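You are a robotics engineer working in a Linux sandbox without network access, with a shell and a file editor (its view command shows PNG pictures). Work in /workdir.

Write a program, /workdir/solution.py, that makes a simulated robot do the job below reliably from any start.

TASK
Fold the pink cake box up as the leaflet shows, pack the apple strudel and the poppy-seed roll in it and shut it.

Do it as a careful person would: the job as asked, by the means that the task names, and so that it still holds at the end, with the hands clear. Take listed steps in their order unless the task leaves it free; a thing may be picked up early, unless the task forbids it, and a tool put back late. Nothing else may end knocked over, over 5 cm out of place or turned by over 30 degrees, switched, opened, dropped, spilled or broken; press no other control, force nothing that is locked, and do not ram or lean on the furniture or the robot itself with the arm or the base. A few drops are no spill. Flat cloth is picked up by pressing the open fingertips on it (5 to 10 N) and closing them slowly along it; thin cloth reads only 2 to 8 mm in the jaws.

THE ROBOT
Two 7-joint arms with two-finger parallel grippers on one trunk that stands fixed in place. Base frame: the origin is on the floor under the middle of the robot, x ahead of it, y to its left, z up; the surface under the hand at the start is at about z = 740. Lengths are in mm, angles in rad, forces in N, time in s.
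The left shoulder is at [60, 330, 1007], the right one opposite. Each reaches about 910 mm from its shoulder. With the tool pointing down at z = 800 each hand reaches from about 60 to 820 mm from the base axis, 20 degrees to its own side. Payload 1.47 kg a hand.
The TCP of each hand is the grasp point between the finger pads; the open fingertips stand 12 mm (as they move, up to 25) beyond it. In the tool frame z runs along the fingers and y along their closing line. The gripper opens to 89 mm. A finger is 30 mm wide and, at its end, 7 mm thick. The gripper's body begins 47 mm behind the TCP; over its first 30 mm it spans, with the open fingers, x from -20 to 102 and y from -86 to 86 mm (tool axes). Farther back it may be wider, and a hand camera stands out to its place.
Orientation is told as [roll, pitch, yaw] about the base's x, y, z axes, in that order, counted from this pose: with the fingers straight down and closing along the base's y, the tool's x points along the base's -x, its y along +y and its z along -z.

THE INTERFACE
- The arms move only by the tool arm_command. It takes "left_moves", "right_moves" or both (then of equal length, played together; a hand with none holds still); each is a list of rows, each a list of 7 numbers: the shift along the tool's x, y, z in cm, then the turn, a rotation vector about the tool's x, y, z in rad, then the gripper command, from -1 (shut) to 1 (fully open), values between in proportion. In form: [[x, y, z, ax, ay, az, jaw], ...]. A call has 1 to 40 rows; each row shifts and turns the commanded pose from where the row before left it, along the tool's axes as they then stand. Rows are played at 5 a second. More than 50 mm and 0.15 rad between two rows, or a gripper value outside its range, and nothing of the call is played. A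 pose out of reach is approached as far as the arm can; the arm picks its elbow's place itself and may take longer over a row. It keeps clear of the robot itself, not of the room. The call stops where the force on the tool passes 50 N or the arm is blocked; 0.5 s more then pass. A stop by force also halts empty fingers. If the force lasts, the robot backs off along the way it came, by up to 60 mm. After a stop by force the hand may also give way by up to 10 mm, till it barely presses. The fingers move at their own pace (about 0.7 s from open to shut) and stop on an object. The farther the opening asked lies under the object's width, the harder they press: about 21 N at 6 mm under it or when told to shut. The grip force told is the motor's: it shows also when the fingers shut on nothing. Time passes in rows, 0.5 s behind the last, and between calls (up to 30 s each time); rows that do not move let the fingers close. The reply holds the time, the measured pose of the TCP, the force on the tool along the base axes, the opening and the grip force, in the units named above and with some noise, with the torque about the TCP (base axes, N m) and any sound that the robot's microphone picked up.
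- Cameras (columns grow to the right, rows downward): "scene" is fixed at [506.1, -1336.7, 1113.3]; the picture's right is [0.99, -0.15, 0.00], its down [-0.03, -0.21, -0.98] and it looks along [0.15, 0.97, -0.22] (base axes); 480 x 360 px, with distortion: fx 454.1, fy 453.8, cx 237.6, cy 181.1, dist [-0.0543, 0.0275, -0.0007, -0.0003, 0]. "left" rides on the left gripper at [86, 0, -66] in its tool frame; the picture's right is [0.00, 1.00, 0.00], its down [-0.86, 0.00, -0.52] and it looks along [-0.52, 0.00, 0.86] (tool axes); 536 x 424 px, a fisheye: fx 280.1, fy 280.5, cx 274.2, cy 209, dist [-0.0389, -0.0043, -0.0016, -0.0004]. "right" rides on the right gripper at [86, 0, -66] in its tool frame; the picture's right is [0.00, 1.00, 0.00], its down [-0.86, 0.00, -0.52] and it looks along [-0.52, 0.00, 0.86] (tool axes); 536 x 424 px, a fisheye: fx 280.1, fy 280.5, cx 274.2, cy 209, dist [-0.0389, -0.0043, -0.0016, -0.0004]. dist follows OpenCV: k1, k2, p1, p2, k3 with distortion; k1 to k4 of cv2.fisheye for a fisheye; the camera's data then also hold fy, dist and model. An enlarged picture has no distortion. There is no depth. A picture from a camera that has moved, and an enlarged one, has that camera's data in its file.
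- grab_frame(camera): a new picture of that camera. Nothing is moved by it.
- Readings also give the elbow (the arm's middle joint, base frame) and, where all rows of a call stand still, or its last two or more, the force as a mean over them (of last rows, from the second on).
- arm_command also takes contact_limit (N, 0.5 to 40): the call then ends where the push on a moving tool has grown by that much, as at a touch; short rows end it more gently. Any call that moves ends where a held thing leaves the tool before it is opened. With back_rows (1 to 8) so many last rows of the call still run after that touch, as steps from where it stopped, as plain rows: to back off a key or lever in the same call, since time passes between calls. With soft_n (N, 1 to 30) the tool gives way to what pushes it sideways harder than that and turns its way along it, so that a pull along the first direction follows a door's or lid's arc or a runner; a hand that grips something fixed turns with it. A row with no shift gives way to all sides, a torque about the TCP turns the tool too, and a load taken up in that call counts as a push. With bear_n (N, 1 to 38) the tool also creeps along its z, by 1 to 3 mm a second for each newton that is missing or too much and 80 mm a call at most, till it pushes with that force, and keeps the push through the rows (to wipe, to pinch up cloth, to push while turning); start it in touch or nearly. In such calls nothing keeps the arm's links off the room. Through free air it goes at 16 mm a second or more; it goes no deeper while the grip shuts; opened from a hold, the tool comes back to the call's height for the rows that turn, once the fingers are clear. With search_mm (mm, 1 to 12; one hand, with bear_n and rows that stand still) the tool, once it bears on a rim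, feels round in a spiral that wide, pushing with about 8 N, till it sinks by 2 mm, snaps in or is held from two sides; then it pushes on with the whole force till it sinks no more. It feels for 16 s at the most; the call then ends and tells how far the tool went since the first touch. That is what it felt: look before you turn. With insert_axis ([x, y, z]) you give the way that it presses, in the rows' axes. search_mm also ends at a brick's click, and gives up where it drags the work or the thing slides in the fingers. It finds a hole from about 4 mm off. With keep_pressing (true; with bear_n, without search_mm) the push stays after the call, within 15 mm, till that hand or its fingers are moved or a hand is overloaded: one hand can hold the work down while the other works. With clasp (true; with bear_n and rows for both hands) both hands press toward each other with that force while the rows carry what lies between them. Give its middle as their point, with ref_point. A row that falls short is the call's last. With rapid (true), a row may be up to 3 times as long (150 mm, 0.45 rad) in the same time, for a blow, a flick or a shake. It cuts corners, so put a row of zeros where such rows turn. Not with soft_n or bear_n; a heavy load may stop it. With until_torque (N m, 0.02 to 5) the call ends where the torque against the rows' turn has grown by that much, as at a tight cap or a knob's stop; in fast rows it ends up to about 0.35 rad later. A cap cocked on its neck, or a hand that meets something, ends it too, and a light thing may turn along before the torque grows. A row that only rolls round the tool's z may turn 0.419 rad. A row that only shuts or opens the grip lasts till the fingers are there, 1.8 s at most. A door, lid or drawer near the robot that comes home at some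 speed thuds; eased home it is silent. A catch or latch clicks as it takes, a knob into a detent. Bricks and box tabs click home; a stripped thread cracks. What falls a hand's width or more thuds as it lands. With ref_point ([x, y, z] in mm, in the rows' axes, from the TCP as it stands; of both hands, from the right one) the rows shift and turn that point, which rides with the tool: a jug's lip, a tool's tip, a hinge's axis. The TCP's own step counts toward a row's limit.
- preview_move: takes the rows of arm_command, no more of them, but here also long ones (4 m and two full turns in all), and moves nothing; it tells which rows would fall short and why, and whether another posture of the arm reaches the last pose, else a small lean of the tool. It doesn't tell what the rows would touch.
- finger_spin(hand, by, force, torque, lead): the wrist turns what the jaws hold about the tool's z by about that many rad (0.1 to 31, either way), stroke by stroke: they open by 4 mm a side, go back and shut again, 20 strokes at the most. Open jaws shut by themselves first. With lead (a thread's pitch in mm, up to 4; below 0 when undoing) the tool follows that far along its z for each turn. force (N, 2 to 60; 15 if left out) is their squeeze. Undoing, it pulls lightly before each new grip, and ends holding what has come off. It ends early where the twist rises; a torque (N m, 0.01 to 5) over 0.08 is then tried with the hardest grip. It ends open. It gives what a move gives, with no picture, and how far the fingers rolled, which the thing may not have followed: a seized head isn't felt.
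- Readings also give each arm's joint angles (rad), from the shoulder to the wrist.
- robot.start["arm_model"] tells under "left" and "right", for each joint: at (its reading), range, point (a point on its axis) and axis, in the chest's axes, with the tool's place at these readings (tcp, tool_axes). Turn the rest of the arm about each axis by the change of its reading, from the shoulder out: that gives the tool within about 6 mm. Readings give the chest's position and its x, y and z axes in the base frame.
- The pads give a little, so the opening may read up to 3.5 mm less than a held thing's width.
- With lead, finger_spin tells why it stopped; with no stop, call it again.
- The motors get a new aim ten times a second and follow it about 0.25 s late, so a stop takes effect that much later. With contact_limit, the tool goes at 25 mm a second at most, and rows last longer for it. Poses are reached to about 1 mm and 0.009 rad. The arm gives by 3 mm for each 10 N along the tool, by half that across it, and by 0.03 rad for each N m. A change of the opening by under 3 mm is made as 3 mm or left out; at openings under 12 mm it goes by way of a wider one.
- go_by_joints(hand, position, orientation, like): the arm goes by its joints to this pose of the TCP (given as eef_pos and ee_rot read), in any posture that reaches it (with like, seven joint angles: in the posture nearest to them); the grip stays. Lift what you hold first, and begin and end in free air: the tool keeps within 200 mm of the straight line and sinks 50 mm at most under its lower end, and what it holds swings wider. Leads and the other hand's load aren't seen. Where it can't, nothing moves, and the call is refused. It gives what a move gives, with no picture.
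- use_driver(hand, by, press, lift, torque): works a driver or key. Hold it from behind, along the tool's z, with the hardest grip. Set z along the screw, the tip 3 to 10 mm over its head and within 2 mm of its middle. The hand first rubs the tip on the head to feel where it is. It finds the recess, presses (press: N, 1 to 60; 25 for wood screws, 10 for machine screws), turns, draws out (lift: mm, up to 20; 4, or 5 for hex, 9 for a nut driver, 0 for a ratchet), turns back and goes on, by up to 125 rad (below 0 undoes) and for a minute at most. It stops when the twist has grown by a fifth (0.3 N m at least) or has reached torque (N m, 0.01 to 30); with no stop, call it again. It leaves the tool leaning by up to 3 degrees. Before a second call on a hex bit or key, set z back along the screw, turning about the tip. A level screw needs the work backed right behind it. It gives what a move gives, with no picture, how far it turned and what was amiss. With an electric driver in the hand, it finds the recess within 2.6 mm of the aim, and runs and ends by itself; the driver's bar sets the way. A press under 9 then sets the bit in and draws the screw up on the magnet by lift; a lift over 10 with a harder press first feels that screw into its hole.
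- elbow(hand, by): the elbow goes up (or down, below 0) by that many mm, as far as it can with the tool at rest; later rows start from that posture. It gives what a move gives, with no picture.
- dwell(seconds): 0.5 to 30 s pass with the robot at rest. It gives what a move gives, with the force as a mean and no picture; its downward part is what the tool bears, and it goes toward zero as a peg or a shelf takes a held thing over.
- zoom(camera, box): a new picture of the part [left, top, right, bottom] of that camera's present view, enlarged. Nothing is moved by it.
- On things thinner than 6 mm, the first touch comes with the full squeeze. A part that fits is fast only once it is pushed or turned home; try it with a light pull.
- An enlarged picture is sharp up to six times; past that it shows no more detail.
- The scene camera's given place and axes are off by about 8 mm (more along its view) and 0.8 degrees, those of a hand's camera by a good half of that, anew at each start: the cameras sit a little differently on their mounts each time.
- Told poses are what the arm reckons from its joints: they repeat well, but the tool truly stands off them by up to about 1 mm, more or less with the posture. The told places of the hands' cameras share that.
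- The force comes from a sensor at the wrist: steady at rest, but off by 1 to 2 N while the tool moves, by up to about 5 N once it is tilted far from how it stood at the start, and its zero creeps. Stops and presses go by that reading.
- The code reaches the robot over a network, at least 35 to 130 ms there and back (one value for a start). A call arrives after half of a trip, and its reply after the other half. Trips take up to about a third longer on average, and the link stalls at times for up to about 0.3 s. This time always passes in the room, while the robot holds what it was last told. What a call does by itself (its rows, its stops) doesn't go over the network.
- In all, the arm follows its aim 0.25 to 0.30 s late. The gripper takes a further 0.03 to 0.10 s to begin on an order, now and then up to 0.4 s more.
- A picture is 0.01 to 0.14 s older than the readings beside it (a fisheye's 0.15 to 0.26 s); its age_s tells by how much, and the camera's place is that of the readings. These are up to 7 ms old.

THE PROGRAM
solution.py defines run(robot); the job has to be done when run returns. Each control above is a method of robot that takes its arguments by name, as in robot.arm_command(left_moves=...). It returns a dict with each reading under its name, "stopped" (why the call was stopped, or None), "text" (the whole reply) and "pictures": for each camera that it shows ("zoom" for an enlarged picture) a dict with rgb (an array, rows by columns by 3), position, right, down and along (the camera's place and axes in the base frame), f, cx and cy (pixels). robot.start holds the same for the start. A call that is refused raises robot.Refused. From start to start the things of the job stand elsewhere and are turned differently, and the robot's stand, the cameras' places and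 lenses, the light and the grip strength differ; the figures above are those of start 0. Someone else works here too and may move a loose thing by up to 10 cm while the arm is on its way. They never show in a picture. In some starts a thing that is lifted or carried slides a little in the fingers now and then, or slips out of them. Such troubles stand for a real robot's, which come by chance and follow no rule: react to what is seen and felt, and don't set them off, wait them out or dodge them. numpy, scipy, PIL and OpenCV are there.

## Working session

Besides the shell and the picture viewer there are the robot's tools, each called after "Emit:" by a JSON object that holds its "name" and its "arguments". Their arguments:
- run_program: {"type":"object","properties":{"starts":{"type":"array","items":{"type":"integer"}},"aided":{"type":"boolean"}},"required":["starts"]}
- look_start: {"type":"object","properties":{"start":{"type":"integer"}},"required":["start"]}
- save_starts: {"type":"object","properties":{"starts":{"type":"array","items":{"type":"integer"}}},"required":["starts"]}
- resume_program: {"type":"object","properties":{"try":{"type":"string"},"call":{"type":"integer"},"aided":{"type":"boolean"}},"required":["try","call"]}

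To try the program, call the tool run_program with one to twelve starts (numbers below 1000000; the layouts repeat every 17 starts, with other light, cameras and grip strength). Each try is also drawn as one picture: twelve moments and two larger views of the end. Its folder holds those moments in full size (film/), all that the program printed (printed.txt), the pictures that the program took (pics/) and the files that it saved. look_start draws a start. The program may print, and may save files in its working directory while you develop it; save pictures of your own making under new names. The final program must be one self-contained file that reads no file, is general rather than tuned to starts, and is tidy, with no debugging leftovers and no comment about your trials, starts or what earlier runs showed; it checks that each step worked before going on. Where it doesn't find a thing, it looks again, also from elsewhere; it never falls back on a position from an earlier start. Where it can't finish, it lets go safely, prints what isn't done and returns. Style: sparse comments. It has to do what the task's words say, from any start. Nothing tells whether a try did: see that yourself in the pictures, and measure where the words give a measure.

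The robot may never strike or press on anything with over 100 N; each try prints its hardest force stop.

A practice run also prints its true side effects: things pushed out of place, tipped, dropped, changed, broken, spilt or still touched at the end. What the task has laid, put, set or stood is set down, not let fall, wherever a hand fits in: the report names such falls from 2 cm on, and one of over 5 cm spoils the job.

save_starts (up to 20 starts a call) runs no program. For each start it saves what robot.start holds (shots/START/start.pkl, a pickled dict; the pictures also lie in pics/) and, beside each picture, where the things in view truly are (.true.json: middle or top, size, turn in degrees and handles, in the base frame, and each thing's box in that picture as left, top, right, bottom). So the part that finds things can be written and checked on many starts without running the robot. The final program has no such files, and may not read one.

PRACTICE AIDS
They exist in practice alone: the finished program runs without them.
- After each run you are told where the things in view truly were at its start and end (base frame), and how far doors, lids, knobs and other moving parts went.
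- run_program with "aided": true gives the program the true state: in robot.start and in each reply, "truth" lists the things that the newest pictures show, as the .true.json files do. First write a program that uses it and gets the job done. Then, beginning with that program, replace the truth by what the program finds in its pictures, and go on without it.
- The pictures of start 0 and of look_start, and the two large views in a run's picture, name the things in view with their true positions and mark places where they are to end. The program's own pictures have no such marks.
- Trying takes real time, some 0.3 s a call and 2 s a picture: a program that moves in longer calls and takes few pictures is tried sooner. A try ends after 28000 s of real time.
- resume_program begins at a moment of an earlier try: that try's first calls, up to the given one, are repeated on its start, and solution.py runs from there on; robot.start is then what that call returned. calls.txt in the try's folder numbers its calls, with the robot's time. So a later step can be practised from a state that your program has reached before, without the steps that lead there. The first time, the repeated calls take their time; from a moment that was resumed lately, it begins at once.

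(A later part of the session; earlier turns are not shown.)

Emit:
{"name": "run_program", "arguments": {"starts": [301,302,303,304,305,306,307,308,309]}}

```text
start 301: the program ran to its end; ended at 980 s after 486 calls; force stops 0; side effects: none; picture: runs/106_start301/film.png
truly, at the start (base frame, mm): pink cake box middle [641.0, -218.0, 741.0], turned 174.0 degrees; apple strudel middle [583.0, 194.0, 769.0], turned 48.0 degrees; pink cake box inside top [640.0, -220.0, 743.0], turned 174.0 degrees; poppy-seed roll middle [639.0, 256.0, 769.0], turned 48.0 degrees; cooling board middle [611.0, 225.0, 747.0], turned 48.0 degrees; pink cake box right lid wing middle [509.0, -444.0, 741.0], turned to 0.0 degrees (shut 90.0, open 0.0); pink cake box lid flap middle [602.0, -563.0, 741.0], turned to 0.0 degrees (shut 90.0, open 0.0); pink cake box right front ear middle [539.0, -84.0, 741.0], turned to -0.0 degrees (shut 90.0, open 0.0); pink cake box lid middle [614.0, -453.0, 741.0], turned to 0.0 degrees (shut 90.0, open 0.0); pink cake box right back ear middle [512.0, -325.0, 741.0], turned to 0.0 degrees (shut 90.0, open 0.0); pink cake box inner wall middle [660.0, -44.0, 741.0], turned to 0.0 degrees (shut 90.0, open 0.0)
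truly, at the end (base frame, mm): pink cake box middle [518.0, -122.0, 741.0], turned -179.0 degrees; apple strudel middle [519.0, -165.0, 758.0], turned 91.0 degrees; pink cake box inside top [518.0, -123.0, 743.0], turned -179.0 degrees; poppy-seed roll middle [517.0, -90.0, 758.0], turned 91.0 degrees; cooling board middle [611.0, 225.0, 747.0], turned 48.0 degrees; pink cake box right back ear middle [456.0, -216.0, 766.0], turned to 89.4 degrees (shut 90.0, open 0.0); pink cake box back wall middle [520.0, -219.0, 766.0], turned to 87.5 degrees (shut 90.0, open 0.0)
truly, parts that move: pink cake box right lid wing turns from 90 (shut) to 0 (open) degrees: 0 at the start, 0 to 157.8 on the way, 91.7 at the end; pink cake box lid flap turns from 90 (shut) to 0 (open) degrees: 0 at the start, 0 to 134.2 on the way, 85.4 at the end; pink cake box right front ear turns from 90 (shut) to 0 (open) degrees: -0 at the start, -67.4 to 162.7 on the way, 89.6 at the end; pink cake box lid turns from 90 (shut) to 0 (open) degrees: 0 at the start, -1.3 to 94.3 on the way, 94.3 at the end; pink cake box right back ear turns from 90 (shut) to 0 (open) degrees: 0 at the start, -67.4 to 163.6 on the way, 89.4 at the end; pink cake box inner wall turns from 90 (shut) to 0 (open) degrees: 0 at the start, 0 to 109.8 on the way, 87.9 at the end; pink cake box back wall turns from 90 (shut) to 0 (open) degrees: -0 at the start, -0.1 to 90.6 on the way, 87.5 at the end; pink cake box left lid wing turns from 90 (shut) to 0 (open) degrees: 0 at the start, 0 to 158.6 on the way, 92.2 at the end
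The box is folded, packed and shut.

start 302: the program ran to its end; ended at 943 s after 479 calls; force stops 0; side effects: none; picture: runs/106_start302/film.png
truly, at the start (base frame, mm): pink cake box middle [621.0, -140.0, 741.0], turned 144.0 degrees; apple strudel middle [615.0, 191.0, 769.0], turned 129.0 degrees; pink cake box inside top [620.0, -141.0, 743.0], turned 144.0 degrees; poppy-seed roll middle [562.0, 256.0, 769.0], turned 129.0 degrees; cooling board middle [589.0, 224.0, 747.0], turned 129.0 degrees; pink cake box right back ear middle [457.0, -170.0, 741.0], turned to 0.0 degrees (shut 90.0, open 0.0); pink cake box right side middle [527.0, -72.0, 741.0], turned to 0.0 degrees (shut 90.0, open 0.0); pink cake box right lid wing middle [395.0, -272.0, 741.0], turned to 0.0 degrees (shut 90.0, open 0.0); pink cake box back wall middle [550.0, -238.0, 741.0], turned to -0.0 degrees (shut 90.0, open 0.0); pink cake box lid middle [482.0, -331.0, 741.0], turned to 0.0 degrees (shut 90.0, open 0.0); pink cake box right front ear middle [599.0, 27.0, 741.0], turned to -0.0 degrees (shut 90.0, open 0.0); pink cake box left back ear middle [644.0, -305.0, 741.0], turned to 0.0 degrees (shut 90.0, open 0.0); pink cake box front wall middle [692.0, -42.0, 741.0], turned to -0.0 degrees (shut 90.0, open 0.0); pink cake box left side middle [714.0, -208.0, 741.0], turned to 0.0 degrees (shut 90.0, open 0.0); pink cake box lid flap middle [417.0, -421.0, 741.0], turned to 0.0 degrees (shut 90.0, open 0.0); pink cake box left lid wing middle [566.0, -396.0, 741.0], turned to 0.0 degrees (shut 90.0, open 0.0)
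truly, at the end (base frame, mm): pink cake box middle [518.0, -125.0, 741.0], turned 178.0 degrees; apple strudel middle [520.0, -93.0, 758.0], turned 88.0 degrees; pink cake box inside top [518.0, -126.0, 743.0], turned 178.0 degrees; poppy-seed roll middle [515.0, -168.0, 758.0], turned 88.0 degrees; cooling board middle [589.0, 224.0, 747.0], turned 129.0 degrees; pink cake box right back ear middle [449.0, -215.0, 765.0], turned to 89.4 degrees (shut 90.0, open 0.0); pink cake box back wall middle [514.0, -222.0, 766.0], turned to 87.4 degrees (shut 90.0, open 0.0)
truly, parts that move: pink cake box right back ear turns from 90 (shut) to 0 (open) degrees: 0 at the start, -70.2 to 165 on the way, 89.4 at the end; pink cake box right side turns from 90 (shut) to 0 (open) degrees: 0 at the start, -0.2 to 158.3 on the way, 90.1 at the end; pink cake box right lid wing turns from 90 (shut) to 0 (open) degrees: 0 at the start, -0.3 to 157.6 on the way, 91.6 at the end; pink cake box back wall turns from 90 (shut) to 0 (open) degrees: -0 at the start, -0.1 to 90.6 on the way, 87.4 at the end; pink cake box lid turns from 90 (shut) to 0 (open) degrees: 0 at the start, -1 to 93 on the way, 93 at the end; pink cake box right front ear turns from 90 (shut) to 0 (open) degrees: -0 at the start, -70.2 to 164.1 on the way, 89.6 at the end; pink cake box left back ear turns from 90 (shut) to 0 (open) degrees: 0 at the start, -75.9 to 164.8 on the way, 89.4 at the end; pink cake box front wall turns from 90 (shut) to 0 (open) degrees: -0 at the start, -0 to 90.7 on the way, 89.4 at the end
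The box is folded, packed and shut.

start 303: the program ran to its end; ended at 896 s after 445 calls; force stops 0; side effects: none; picture: runs/106_start303/film.png
truly, at the start (base frame, mm): pink cake box middle [572.0, -300.0, 741.0], turned -179.0 degrees; apple strudel middle [593.0, 68.0, 769.0], turned -4.0 degrees; pink cake box inside top [572.0, -302.0, 743.0], turned -179.0 degrees; poppy-seed roll middle [677.0, 62.0, 769.0], turned -4.0 degrees; folded green t-shirt middle [648.0, 720.0, 771.0], turned -89.0 degrees; folded blue t-shirt middle [640.0, 712.0, 750.0], turned -91.0 degrees; pink cake box right back ear middle [459.0, -422.0, 741.0], turned to 0.0 degrees (shut 90.0, open 0.0); pink cake box right side middle [457.0, -302.0, 741.0], turned to 0.0 degrees (shut 90.0, open 0.0); pink cake box back wall middle [575.0, -421.0, 741.0], turned to -0.0 degrees (shut 90.0, open 0.0); pink cake box right lid wing middle [471.0, -542.0, 741.0], turned to 0.0 degrees (shut 90.0, open 0.0); pink cake box right front ear middle [454.0, -180.0, 741.0], turned to -0.0 degrees (shut 90.0, open 0.0); pink cake box lid middle [577.0, -536.0, 741.0], turned to 0.0 degrees (shut 90.0, open 0.0); pink cake box front wall middle [570.0, -179.0, 741.0], turned to -0.0 degrees (shut 90.0, open 0.0); pink cake box left back ear middle [690.0, -418.0, 741.0], turned to 0.0 degrees (shut 90.0, open 0.0); pink cake box wall top middle [569.0, -152.0, 741.0], turned to -0.0 degrees (shut 90.0, open 0.0); pink cake box left side middle [688.0, -298.0, 741.0], turned to 0.0 degrees (shut 90.0, open 0.0)
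truly, at the end (base frame, mm): pink cake box middle [515.0, -165.0, 741.0], turned -178.0 degrees; apple strudel middle [516.0, -209.0, 758.0], turned 92.0 degrees; pink cake box inside top [515.0, -167.0, 743.0], turned -178.0 degrees; poppy-seed roll middle [513.0, -132.0, 758.0], turned 92.0 degrees; pink cake box right back ear middle [454.0, -261.0, 766.0], turned to 89.4 degrees (shut 90.0, open 0.0); pink cake box back wall middle [519.0, -263.0, 766.0], turned to 87.4 degrees (shut 90.0, open 0.0); pink cake box left back ear middle [583.0, -256.0, 766.0], turned to 89.4 degrees (shut 90.0, open 0.0)
truly, parts that move: pink cake box right back ear turns from 90 (shut) to 0 (open) degrees: 0 at the start, -68.2 to 166 on the way, 89.4 at the end; pink cake box right side turns from 90 (shut) to 0 (open) degrees: 0 at the start, -0.5 to 157.7 on the way, 89.9 at the end; pink cake box back wall turns from 90 (shut) to 0 (open) degrees: -0 at the start, -0.1 to 90.6 on the way, 87.4 at the end; pink cake box right lid wing turns from 90 (shut) to 0 (open) degrees: 0 at the start, 0 to 156.3 on the way, 90.9 at the end; pink cake box right front ear turns from 90 (shut) to 0 (open) degrees: -0 at the start, -68.3 to 168.3 on the way, 89.6 at the end; pink cake box lid turns from 90 (shut) to 0 (open) degrees: 0 at the start, -1.4 to 93.2 on the way, 93.2 at the end; pink cake box front wall turns from 90 (shut) to 0 (open) degrees: -0 at the start, -0.1 to 90.9 on the way, 89.4 at the end; pink cake box left back ear turns from 90 (shut) to 0 (open) degrees: 0 at the start, -75.8 to 165.2 on the way, 89.4 at the end
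The box is folded, packed and shut.

start 304: the program ran to its end; ended at 890 s after 439 calls; force stops 0; side effects: none; picture: runs/106_start304/film.png
truly, at the start (base frame, mm): pink cake box middle [631.0, -222.0, 741.0], turned 169.0 degrees; apple strudel middle [695.0, 54.0, 769.0], turned 110.0 degrees; pink cake box inside top [630.0, -224.0, 743.0], turned 169.0 degrees; poppy-seed roll middle [667.0, 133.0, 769.0], turned 110.0 degrees; folded green t-shirt middle [698.0, 720.0, 771.0], turned -89.0 degrees; folded blue t-shirt middle [690.0, 711.0, 750.0], turned -91.0 degrees; pink cake box right back ear middle [495.0, -319.0, 741.0], turned to 0.0 degrees (shut 90.0, open 0.0); pink cake box right side middle [517.0, -201.0, 741.0], turned to 0.0 degrees (shut 90.0, open 0.0); pink cake box right lid wing middle [482.0, -438.0, 741.0], turned to 0.0 degrees (shut 90.0, open 0.0); pink cake box right front ear middle [540.0, -80.0, 741.0], turned to -0.0 degrees (shut 90.0, open 0.0); pink cake box back wall middle [608.0, -341.0, 741.0], turned to -0.0 degrees (shut 90.0, open 0.0); pink cake box lid middle [587.0, -454.0, 741.0], turned to 0.0 degrees (shut 90.0, open 0.0)
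truly, at the end (base frame, mm): pink cake box middle [561.0, -133.0, 741.0], turned -180.0 degrees; apple strudel middle [561.0, -102.0, 758.0], turned 90.0 degrees; pink cake box inside top [561.0, -135.0, 743.0], turned -180.0 degrees; poppy-seed roll middle [560.0, -176.0, 758.0], turned 90.0 degrees; pink cake box right back ear middle [496.0, -227.0, 766.0], turned to 89.4 degrees (shut 90.0, open 0.0); pink cake box back wall middle [561.0, -231.0, 766.0], turned to 87.4 degrees (shut 90.0, open 0.0)
truly, parts that move: pink cake box right back ear turns from 90 (shut) to 0 (open) degrees: 0 at the start, -68.6 to 163.6 on the way, 89.4 at the end; pink cake box right side turns from 90 (shut) to 0 (open) degrees: 0 at the start, -0.3 to 157.8 on the way, 89.9 at the end; pink cake box right lid wing turns from 90 (shut) to 0 (open) degrees: 0 at the start, -0.3 to 156.8 on the way, 91.3 at the end; pink cake box right front ear turns from 90 (shut) to 0 (open) degrees: -0 at the start, -68.7 to 163.3 on the way, 89.6 at the end; pink cake box back wall turns from 90 (shut) to 0 (open) degrees: -0 at the start, -0.1 to 90.6 on the way, 87.4 at the end; pink cake box lid turns from 90 (shut) to 0 (open) degrees: 0 at the start, -1 to 93.5 on the way, 93.5 at the end; pink cake box lid flap turns from 90 (shut) to 0 (open) degrees: 0 at the start, 0 to 135 on the way, 86.2 at the end; pink cake box left lid wing turns from 90 (shut) to 0 (open) degrees: 0 at the start, 0 to 159.1 on the way, 92.7 at the end
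The box is folded, packed and shut.

start 305: the program ran to its end; ended at 845 s after 435 calls; force stops 0; side effects: none; picture: runs/106_start305/film.png
truly, at the start (base frame, mm): pink cake box middle [520.0, -252.0, 741.0], turned 177.0 degrees; apple strudel middle [514.0, 87.0, 769.0], turned 40.0 degrees; pink cake box inside top [520.0, -254.0, 743.0], turned 177.0 degrees; poppy-seed roll middle [578.0, 141.0, 769.0], turned 40.0 degrees; cooling board middle [546.0, 114.0, 747.0], turned 40.0 degrees; pink cake box right back ear middle [398.0, -365.0, 741.0], turned to 0.0 degrees (shut 90.0, open 0.0); pink cake box right side middle [405.0, -245.0, 741.0], turned to 0.0 degrees (shut 90.0, open 0.0); pink cake box back wall middle [513.0, -373.0, 741.0], turned to -0.0 degrees (shut 90.0, open 0.0); pink cake box inner wall middle [531.0, -77.0, 741.0], turned to 0.0 degrees (shut 90.0, open 0.0); pink cake box right lid wing middle [400.0, -485.0, 741.0], turned to 0.0 degrees (shut 90.0, open 0.0); pink cake box wall top middle [529.0, -104.0, 741.0], turned to -0.0 degrees (shut 90.0, open 0.0); pink cake box lid middle [506.0, -488.0, 741.0], turned to 0.0 degrees (shut 90.0, open 0.0); pink cake box front wall middle [527.0, -131.0, 741.0], turned to -0.0 degrees (shut 90.0, open 0.0); pink cake box right front ear middle [412.0, -123.0, 741.0], turned to -0.0 degrees (shut 90.0, open 0.0); pink cake box left back ear middle [628.0, -379.0, 741.0], turned to 0.0 degrees (shut 90.0, open 0.0); pink cake box left side middle [636.0, -259.0, 741.0], turned to 0.0 degrees (shut 90.0, open 0.0)
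truly, at the end (base frame, mm): pink cake box middle [540.0, -140.0, 741.0], turned -180.0 degrees; apple strudel middle [540.0, -183.0, 758.0], turned 90.0 degrees; pink cake box inside top [540.0, -141.0, 743.0], turned -180.0 degrees; poppy-seed roll middle [540.0, -108.0, 758.0], turned 89.0 degrees; pink cake box right back ear middle [475.0, -233.0, 766.0], turned to 89.4 degrees (shut 90.0, open 0.0); cooling board middle [546.0, 114.0, 747.0], turned 40.0 degrees; pink cake box back wall middle [540.0, -237.0, 766.0], turned to 87.4 degrees (shut 90.0, open 0.0)
truly, parts that move: pink cake box right back ear turns from 90 (shut) to 0 (open) degrees: 0 at the start, -65.8 to 164.7 on the way, 89.4 at the end; pink cake box right side turns from 90 (shut) to 0 (open) degrees: 0 at the start, 0 to 156.9 on the way, 89.5 at the end; pink cake box back wall turns from 90 (shut) to 0 (open) degrees: -0 at the start, -0.1 to 90.5 on the way, 87.4 at the end; pink cake box inner wall turns from 90 (shut) to 0 (open) degrees: 0 at the start, 0 to 109.5 on the way, 89.6 at the end; pink cake box right lid wing turns from 90 (shut) to 0 (open) degrees: 0 at the start, 0 to 156.7 on the way, 91.1 at the end; pink cake box wall top turns from 90 (shut) to 0 (open) degrees: -0 at the start, -0 to 97.8 on the way, 89.6 at the end; pink cake box lid turns from 90 (shut) to 0 (open) degrees: 0 at the start, -1.4 to 93.2 on the way, 93.2 at the end; pink cake box front wall turns from 90 (shut) to 0 (open) degrees: -0 at the start, -0.1 to 91.1 on the way, 89.4 at the end
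The box is folded, packed and shut.

start 306: the program ran to its end; ended at 859 s after 446 calls; force stops 0; side effects: none; picture: runs/106_start306/film.png
truly, at the start (base frame, mm): pink cake box middle [607.0, -113.0, 741.0], turned 175.0 degrees; apple strudel middle [800.0, 210.0, 769.0], turned -145.0 degrees; pink cake box inside top [607.0, -115.0, 743.0], turned 175.0 degrees; poppy-seed roll middle [731.0, 162.0, 769.0], turned -145.0 degrees; pink cake box right side middle [492.0, -104.0, 741.0], turned to 0.0 degrees (shut 90.0, open 0.0); pink cake box right back ear middle [482.0, -223.0, 741.0], turned to 0.0 degrees (shut 90.0, open 0.0); pink cake box back wall middle [597.0, -234.0, 741.0], turned to -0.0 degrees (shut 90.0, open 0.0); pink cake box right front ear middle [502.0, 18.0, 741.0], turned to -0.0 degrees (shut 90.0, open 0.0); pink cake box right lid wing middle [481.0, -343.0, 741.0], turned to 0.0 degrees (shut 90.0, open 0.0); pink cake box lid middle [587.0, -349.0, 741.0], turned to 0.0 degrees (shut 90.0, open 0.0); pink cake box front wall middle [617.0, 7.0, 741.0], turned to -0.0 degrees (shut 90.0, open 0.0); pink cake box wall top middle [619.0, 34.0, 741.0], turned to -0.0 degrees (shut 90.0, open 0.0); pink cake box inner wall middle [622.0, 61.0, 741.0], turned to 0.0 degrees (shut 90.0, open 0.0); pink cake box left back ear middle [712.0, -243.0, 741.0], turned to 0.0 degrees (shut 90.0, open 0.0); pink cake box left side middle [722.0, -123.0, 741.0], turned to 0.0 degrees (shut 90.0, open 0.0); folded green t-shirt middle [648.0, 820.0, 771.0], turned -89.0 degrees
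truly, at the end (base frame, mm): pink cake box middle [514.0, -129.0, 741.0], turned 179.0 degrees; apple strudel middle [516.0, -96.0, 758.0], turned -92.0 degrees; pink cake box inside top [514.0, -131.0, 743.0], turned 179.0 degrees; poppy-seed roll middle [514.0, -172.0, 758.0], turned -91.0 degrees; pink cake box right back ear middle [448.0, -221.0, 765.0], turned to 89.4 degrees (shut 90.0, open 0.0); pink cake box back wall middle [513.0, -226.0, 766.0], turned to 87.4 degrees (shut 90.0, open 0.0); pink cake box left back ear middle [577.0, -223.0, 765.0], turned to 89.4 degrees (shut 90.0, open 0.0)
truly, parts that move: pink cake box right side turns from 90 (shut) to 0 (open) degrees: 0 at the start, -0.1 to 158.7 on the way, 90 at the end; pink cake box right back ear turns from 90 (shut) to 0 (open) degrees: 0 at the start, -71.5 to 165.3 on the way, 89.4 at the end; pink cake box back wall turns from 90 (shut) to 0 (open) degrees: -0 at the start, -0.1 to 90.6 on the way, 87.4 at the end; pink cake box right front ear turns from 90 (shut) to 0 (open) degrees: -0 at the start, -71.5 to 162.7 on the way, 89.6 at the end; pink cake box right lid wing turns from 90 (shut) to 0 (open) degrees: 0 at the start, -0.1 to 156.8 on the way, 91.1 at the end; pink cake box lid turns from 90 (shut) to 0 (open) degrees: 0 at the start, -1 to 93.6 on the way, 93.6 at the end; pink cake box front wall turns from 90 (shut) to 0 (open) degrees: -0 at the start, -0 to 90.8 on the way, 89.4 at the end; pink cake box wall top turns from 90 (shut) to 0 (open) degrees: -0 at the start, -0 to 98 on the way, 89.3 at the end
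The box is folded, packed and shut.

start 307: the program ran to its end; ended at 942 s after 489 calls; force stops 0; side effects: none; picture: runs/106_start307/film.png
truly, at the start (base frame, mm): pink cake box middle [656.0, -212.0, 741.0], turned -173.0 degrees; apple strudel middle [693.0, 117.0, 769.0], turned 153.0 degrees; pink cake box inside top [656.0, -214.0, 743.0], turned -173.0 degrees; poppy-seed roll middle [619.0, 155.0, 769.0], turned 153.0 degrees; pink cake box right back ear middle [555.0, -345.0, 741.0], turned to 0.0 degrees (shut 90.0, open 0.0); pink cake box right side middle [541.0, -225.0, 741.0], turned to 0.0 degrees (shut 90.0, open 0.0); pink cake box right lid wing middle [578.0, -462.0, 741.0], turned to 0.0 degrees (shut 90.0, open 0.0); pink cake box right front ear middle [527.0, -104.0, 741.0], turned to -0.0 degrees (shut 90.0, open 0.0); pink cake box back wall middle [670.0, -332.0, 741.0], turned to -0.0 degrees (shut 90.0, open 0.0); pink cake box lid middle [683.0, -447.0, 741.0], turned to 0.0 degrees (shut 90.0, open 0.0); cooling board middle [656.0, 136.0, 747.0], turned 153.0 degrees; pink cake box front wall middle [642.0, -92.0, 741.0], turned to -0.0 degrees (shut 90.0, open 0.0); pink cake box wall top middle [639.0, -65.0, 741.0], turned to -0.0 degrees (shut 90.0, open 0.0); pink cake box inner wall middle [636.0, -38.0, 741.0], turned to 0.0 degrees (shut 90.0, open 0.0); pink cake box left back ear middle [784.0, -318.0, 741.0], turned to 0.0 degrees (shut 90.0, open 0.0); pink cake box left side middle [771.0, -199.0, 741.0], turned to 0.0 degrees (shut 90.0, open 0.0)
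truly, at the end (base frame, mm): pink cake box middle [518.0, -125.0, 741.0], turned -179.0 degrees; apple strudel middle [517.0, -92.0, 758.0], turned 91.0 degrees; pink cake box inside top [518.0, -127.0, 743.0], turned -179.0 degrees; poppy-seed roll middle [517.0, -167.0, 758.0], turned 90.0 degrees; pink cake box right back ear middle [455.0, -219.0, 765.0], turned to 89.4 degrees (shut 90.0, open 0.0); pink cake box back wall middle [519.0, -223.0, 766.0], turned to 87.4 degrees (shut 90.0, open 0.0)
truly, parts that move: pink cake box right back ear turns from 90 (shut) to 0 (open) degrees: 0 at the start, -68 to 164.5 on the way, 89.4 at the end; pink cake box right side turns from 90 (shut) to 0 (open) degrees: 0 at the start, -0.1 to 157.6 on the way, 90.1 at the end; pink cake box right lid wing turns from 90 (shut) to 0 (open) degrees: 0 at the start, 0 to 158.3 on the way, 91.7 at the end; pink cake box right front ear turns from 90 (shut) to 0 (open) degrees: -0 at the start, -68.1 to 165.4 on the way, 89.6 at the end; pink cake box back wall turns from 90 (shut) to 0 (open) degrees: -0 at the start, -0.1 to 90.6 on the way, 87.4 at the end; pink cake box lid turns from 90 (shut) to 0 (open) degrees: 0 at the start, -1.5 to 93.3 on the way, 93.3 at the end; pink cake box front wall turns from 90 (shut) to 0 (open) degrees: -0 at the start, -0.1 to 90.8 on the way, 89.4 at the end; pink cake box wall top turns from 90 (shut) to 0 (open) degrees: -0 at the start, -0 to 97.7 on the way, 92.5 at the end
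The box is folded, packed and shut.

start 308: the program ran to its end; ended at 898 s after 453 calls; force stops 0; side effects: none; picture: runs/106_start308/film.png
truly, at the start (base frame, mm): pink cake box middle [652.0, -252.0, 741.0], turned 179.0 degrees; apple strudel middle [463.0, 154.0, 769.0], turned -11.0 degrees; pink cake box inside top [652.0, -254.0, 743.0], turned 179.0 degrees; poppy-seed roll middle [545.0, 138.0, 769.0], turned -11.0 degrees; cooling board middle [504.0, 146.0, 747.0], turned -11.0 degrees; pink cake box right side middle [536.0, -250.0, 741.0], turned to 0.0 degrees (shut 90.0, open 0.0); pink cake box right front ear middle [539.0, -127.0, 741.0], turned to -0.0 degrees (shut 90.0, open 0.0); pink cake box right back ear middle [534.0, -370.0, 741.0], turned to 0.0 degrees (shut 90.0, open 0.0); pink cake box inner wall middle [656.0, -77.0, 741.0], turned to 0.0 degrees (shut 90.0, open 0.0); pink cake box wall top middle [655.0, -104.0, 741.0], turned to -0.0 degrees (shut 90.0, open 0.0); pink cake box front wall middle [654.0, -131.0, 741.0], turned to -0.0 degrees (shut 90.0, open 0.0); pink cake box back wall middle [650.0, -373.0, 741.0], turned to -0.0 degrees (shut 90.0, open 0.0); pink cake box right lid wing middle [541.0, -489.0, 741.0], turned to 0.0 degrees (shut 90.0, open 0.0)
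truly, at the end (base frame, mm): pink cake box middle [540.0, -126.0, 741.0], turned -178.0 degrees; apple strudel middle [542.0, -168.0, 758.0], turned 92.0 degrees; pink cake box inside top [540.0, -127.0, 743.0], turned -178.0 degrees; poppy-seed roll middle [539.0, -93.0, 758.0], turned 92.0 degrees; cooling board middle [504.0, 146.0, 747.0], turned -11.0 degrees; pink cake box right back ear middle [479.0, -221.0, 766.0], turned to 89.4 degrees (shut 90.0, open 0.0); pink cake box back wall middle [543.0, -223.0, 766.0], turned to 87.4 degrees (shut 90.0, open 0.0)
truly, parts that move: pink cake box right side turns from 90 (shut) to 0 (open) degrees: 0 at the start, 0 to 156.7 on the way, 89.8 at the end; pink cake box right front ear turns from 90 (shut) to 0 (open) degrees: -0 at the start, -65.2 to 162.2 on the way, 89.6 at the end; pink cake box right back ear turns from 90 (shut) to 0 (open) degrees: 0 at the start, -65.2 to 163.4 on the way, 89.4 at the end; pink cake box inner wall turns from 90 (shut) to 0 (open) degrees: 0 at the start, 0 to 109.7 on the way, 88.2 at the end; pink cake box wall top turns from 90 (shut) to 0 (open) degrees: -0 at the start, -0 to 97.7 on the way, 90.9 at the end; pink cake box front wall turns from 90 (shut) to 0 (open) degrees: -0 at the start, -0.1 to 90.6 on the way, 89.4 at the end; pink cake box back wall turns from 90 (shut) to 0 (open) degrees: -0 at the start, -0.1 to 90.6 on the way, 87.4 at the end; pink cake box right lid wing turns from 90 (shut) to 0 (open) degrees: 0 at the start, 0 to 155.7 on the way, 90.3 at the end
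The box is folded, packed and shut.

start 309: the program ran to its end; ended at 900 s after 465 calls; force stops 0; side effects: none; picture: runs/106_start309/film.png
truly, at the start (base frame, mm): pink cake box middle [570.0, -228.0, 741.0], turned 152.0 degrees; apple strudel middle [696.0, 137.0, 769.0], turned -106.0 degrees; pink cake box inside top [570.0, -229.0, 743.0], turned 152.0 degrees; poppy-seed roll middle [672.0, 57.0, 769.0], turned -106.0 degrees; pink cake box back wall middle [514.0, -334.0, 741.0], turned to -0.0 degrees (shut 90.0, open 0.0); pink cake box left back ear middle [616.0, -388.0, 741.0], turned to 0.0 degrees (shut 90.0, open 0.0); pink cake box left side middle [673.0, -282.0, 741.0], turned to 0.0 degrees (shut 90.0, open 0.0); pink cake box lid middle [460.0, -437.0, 741.0], turned to -0.0 degrees (shut 90.0, open 0.0); pink cake box right back ear middle [412.0, -280.0, 741.0], turned to 0.0 degrees (shut 90.0, open 0.0); pink cake box left lid wing middle [552.0, -489.0, 741.0], turned to 0.0 degrees (shut 90.0, open 0.0); pink cake box right side middle [468.0, -174.0, 741.0], turned to 0.0 degrees (shut 90.0, open 0.0); pink cake box right lid wing middle [365.0, -390.0, 741.0], turned to 0.0 degrees (shut 90.0, open 0.0); pink cake box front wall middle [627.0, -121.0, 741.0], turned to -0.0 degrees (shut 90.0, open 0.0); pink cake box left front ear middle [730.0, -173.0, 741.0], turned to -0.0 degrees (shut 90.0, open 0.0); pink cake box wall top middle [639.0, -97.0, 741.0], turned to -0.0 degrees (shut 90.0, open 0.0); pink cake box lid flap middle [408.0, -535.0, 741.0], turned to 0.0 degrees (shut 90.0, open 0.0)
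truly, at the end (base frame, mm): pink cake box middle [514.0, -128.0, 741.0], turned 179.0 degrees; apple strudel middle [513.0, -172.0, 758.0], turned -91.0 degrees; pink cake box inside top [514.0, -130.0, 743.0], turned 179.0 degrees; poppy-seed roll middle [514.0, -97.0, 758.0], turned -92.0 degrees; pink cake box right back ear middle [448.0, -221.0, 765.0], turned to 89.4 degrees (shut 90.0, open 0.0); pink cake box back wall middle [512.0, -226.0, 766.0], turned to 87.4 degrees (shut 90.0, open 0.0); pink cake box left back ear middle [577.0, -223.0, 766.0], turned to 89.4 degrees (shut 90.0, open 0.0)
truly, parts that move: pink cake box back wall turns from 90 (shut) to 0 (open) degrees: -0 at the start, -0.1 to 90.6 on the way, 87.4 at the end; pink cake box left back ear turns from 90 (shut) to 0 (open) degrees: 0 at the start, -76.5 to 164.4 on the way, 89.4 at the end; pink cake box left side turns from 90 (shut) to 0 (open) degrees: 0 at the start, 0 to 160.3 on the way, 89.7 at the end; pink cake box lid turns from 90 (shut) to 0 (open) degrees: -0 at the start, -1 to 93.2 on the way, 93.2 at the end; pink cake box right back ear turns from 90 (shut) to 0 (open) degrees: 0 at the start, -69.8 to 165.7 on the way, 89.4 at the end; pink cake box left lid wing turns from 90 (shut) to 0 (open) degrees: 0 at the start, 0 to 159 on the way, 92.3 at the end; pink cake box right side turns from 90 (shut) to 0 (open) degrees: 0 at the start, -0.3 to 158.2 on the way, 90 at the end; pink cake box right lid wing turns from 90 (shut) to 0 (open) degrees: 0 at the start, -0.2 to 155.2 on the way, 90.2 at the end
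The box is folded, packed and shut.
```

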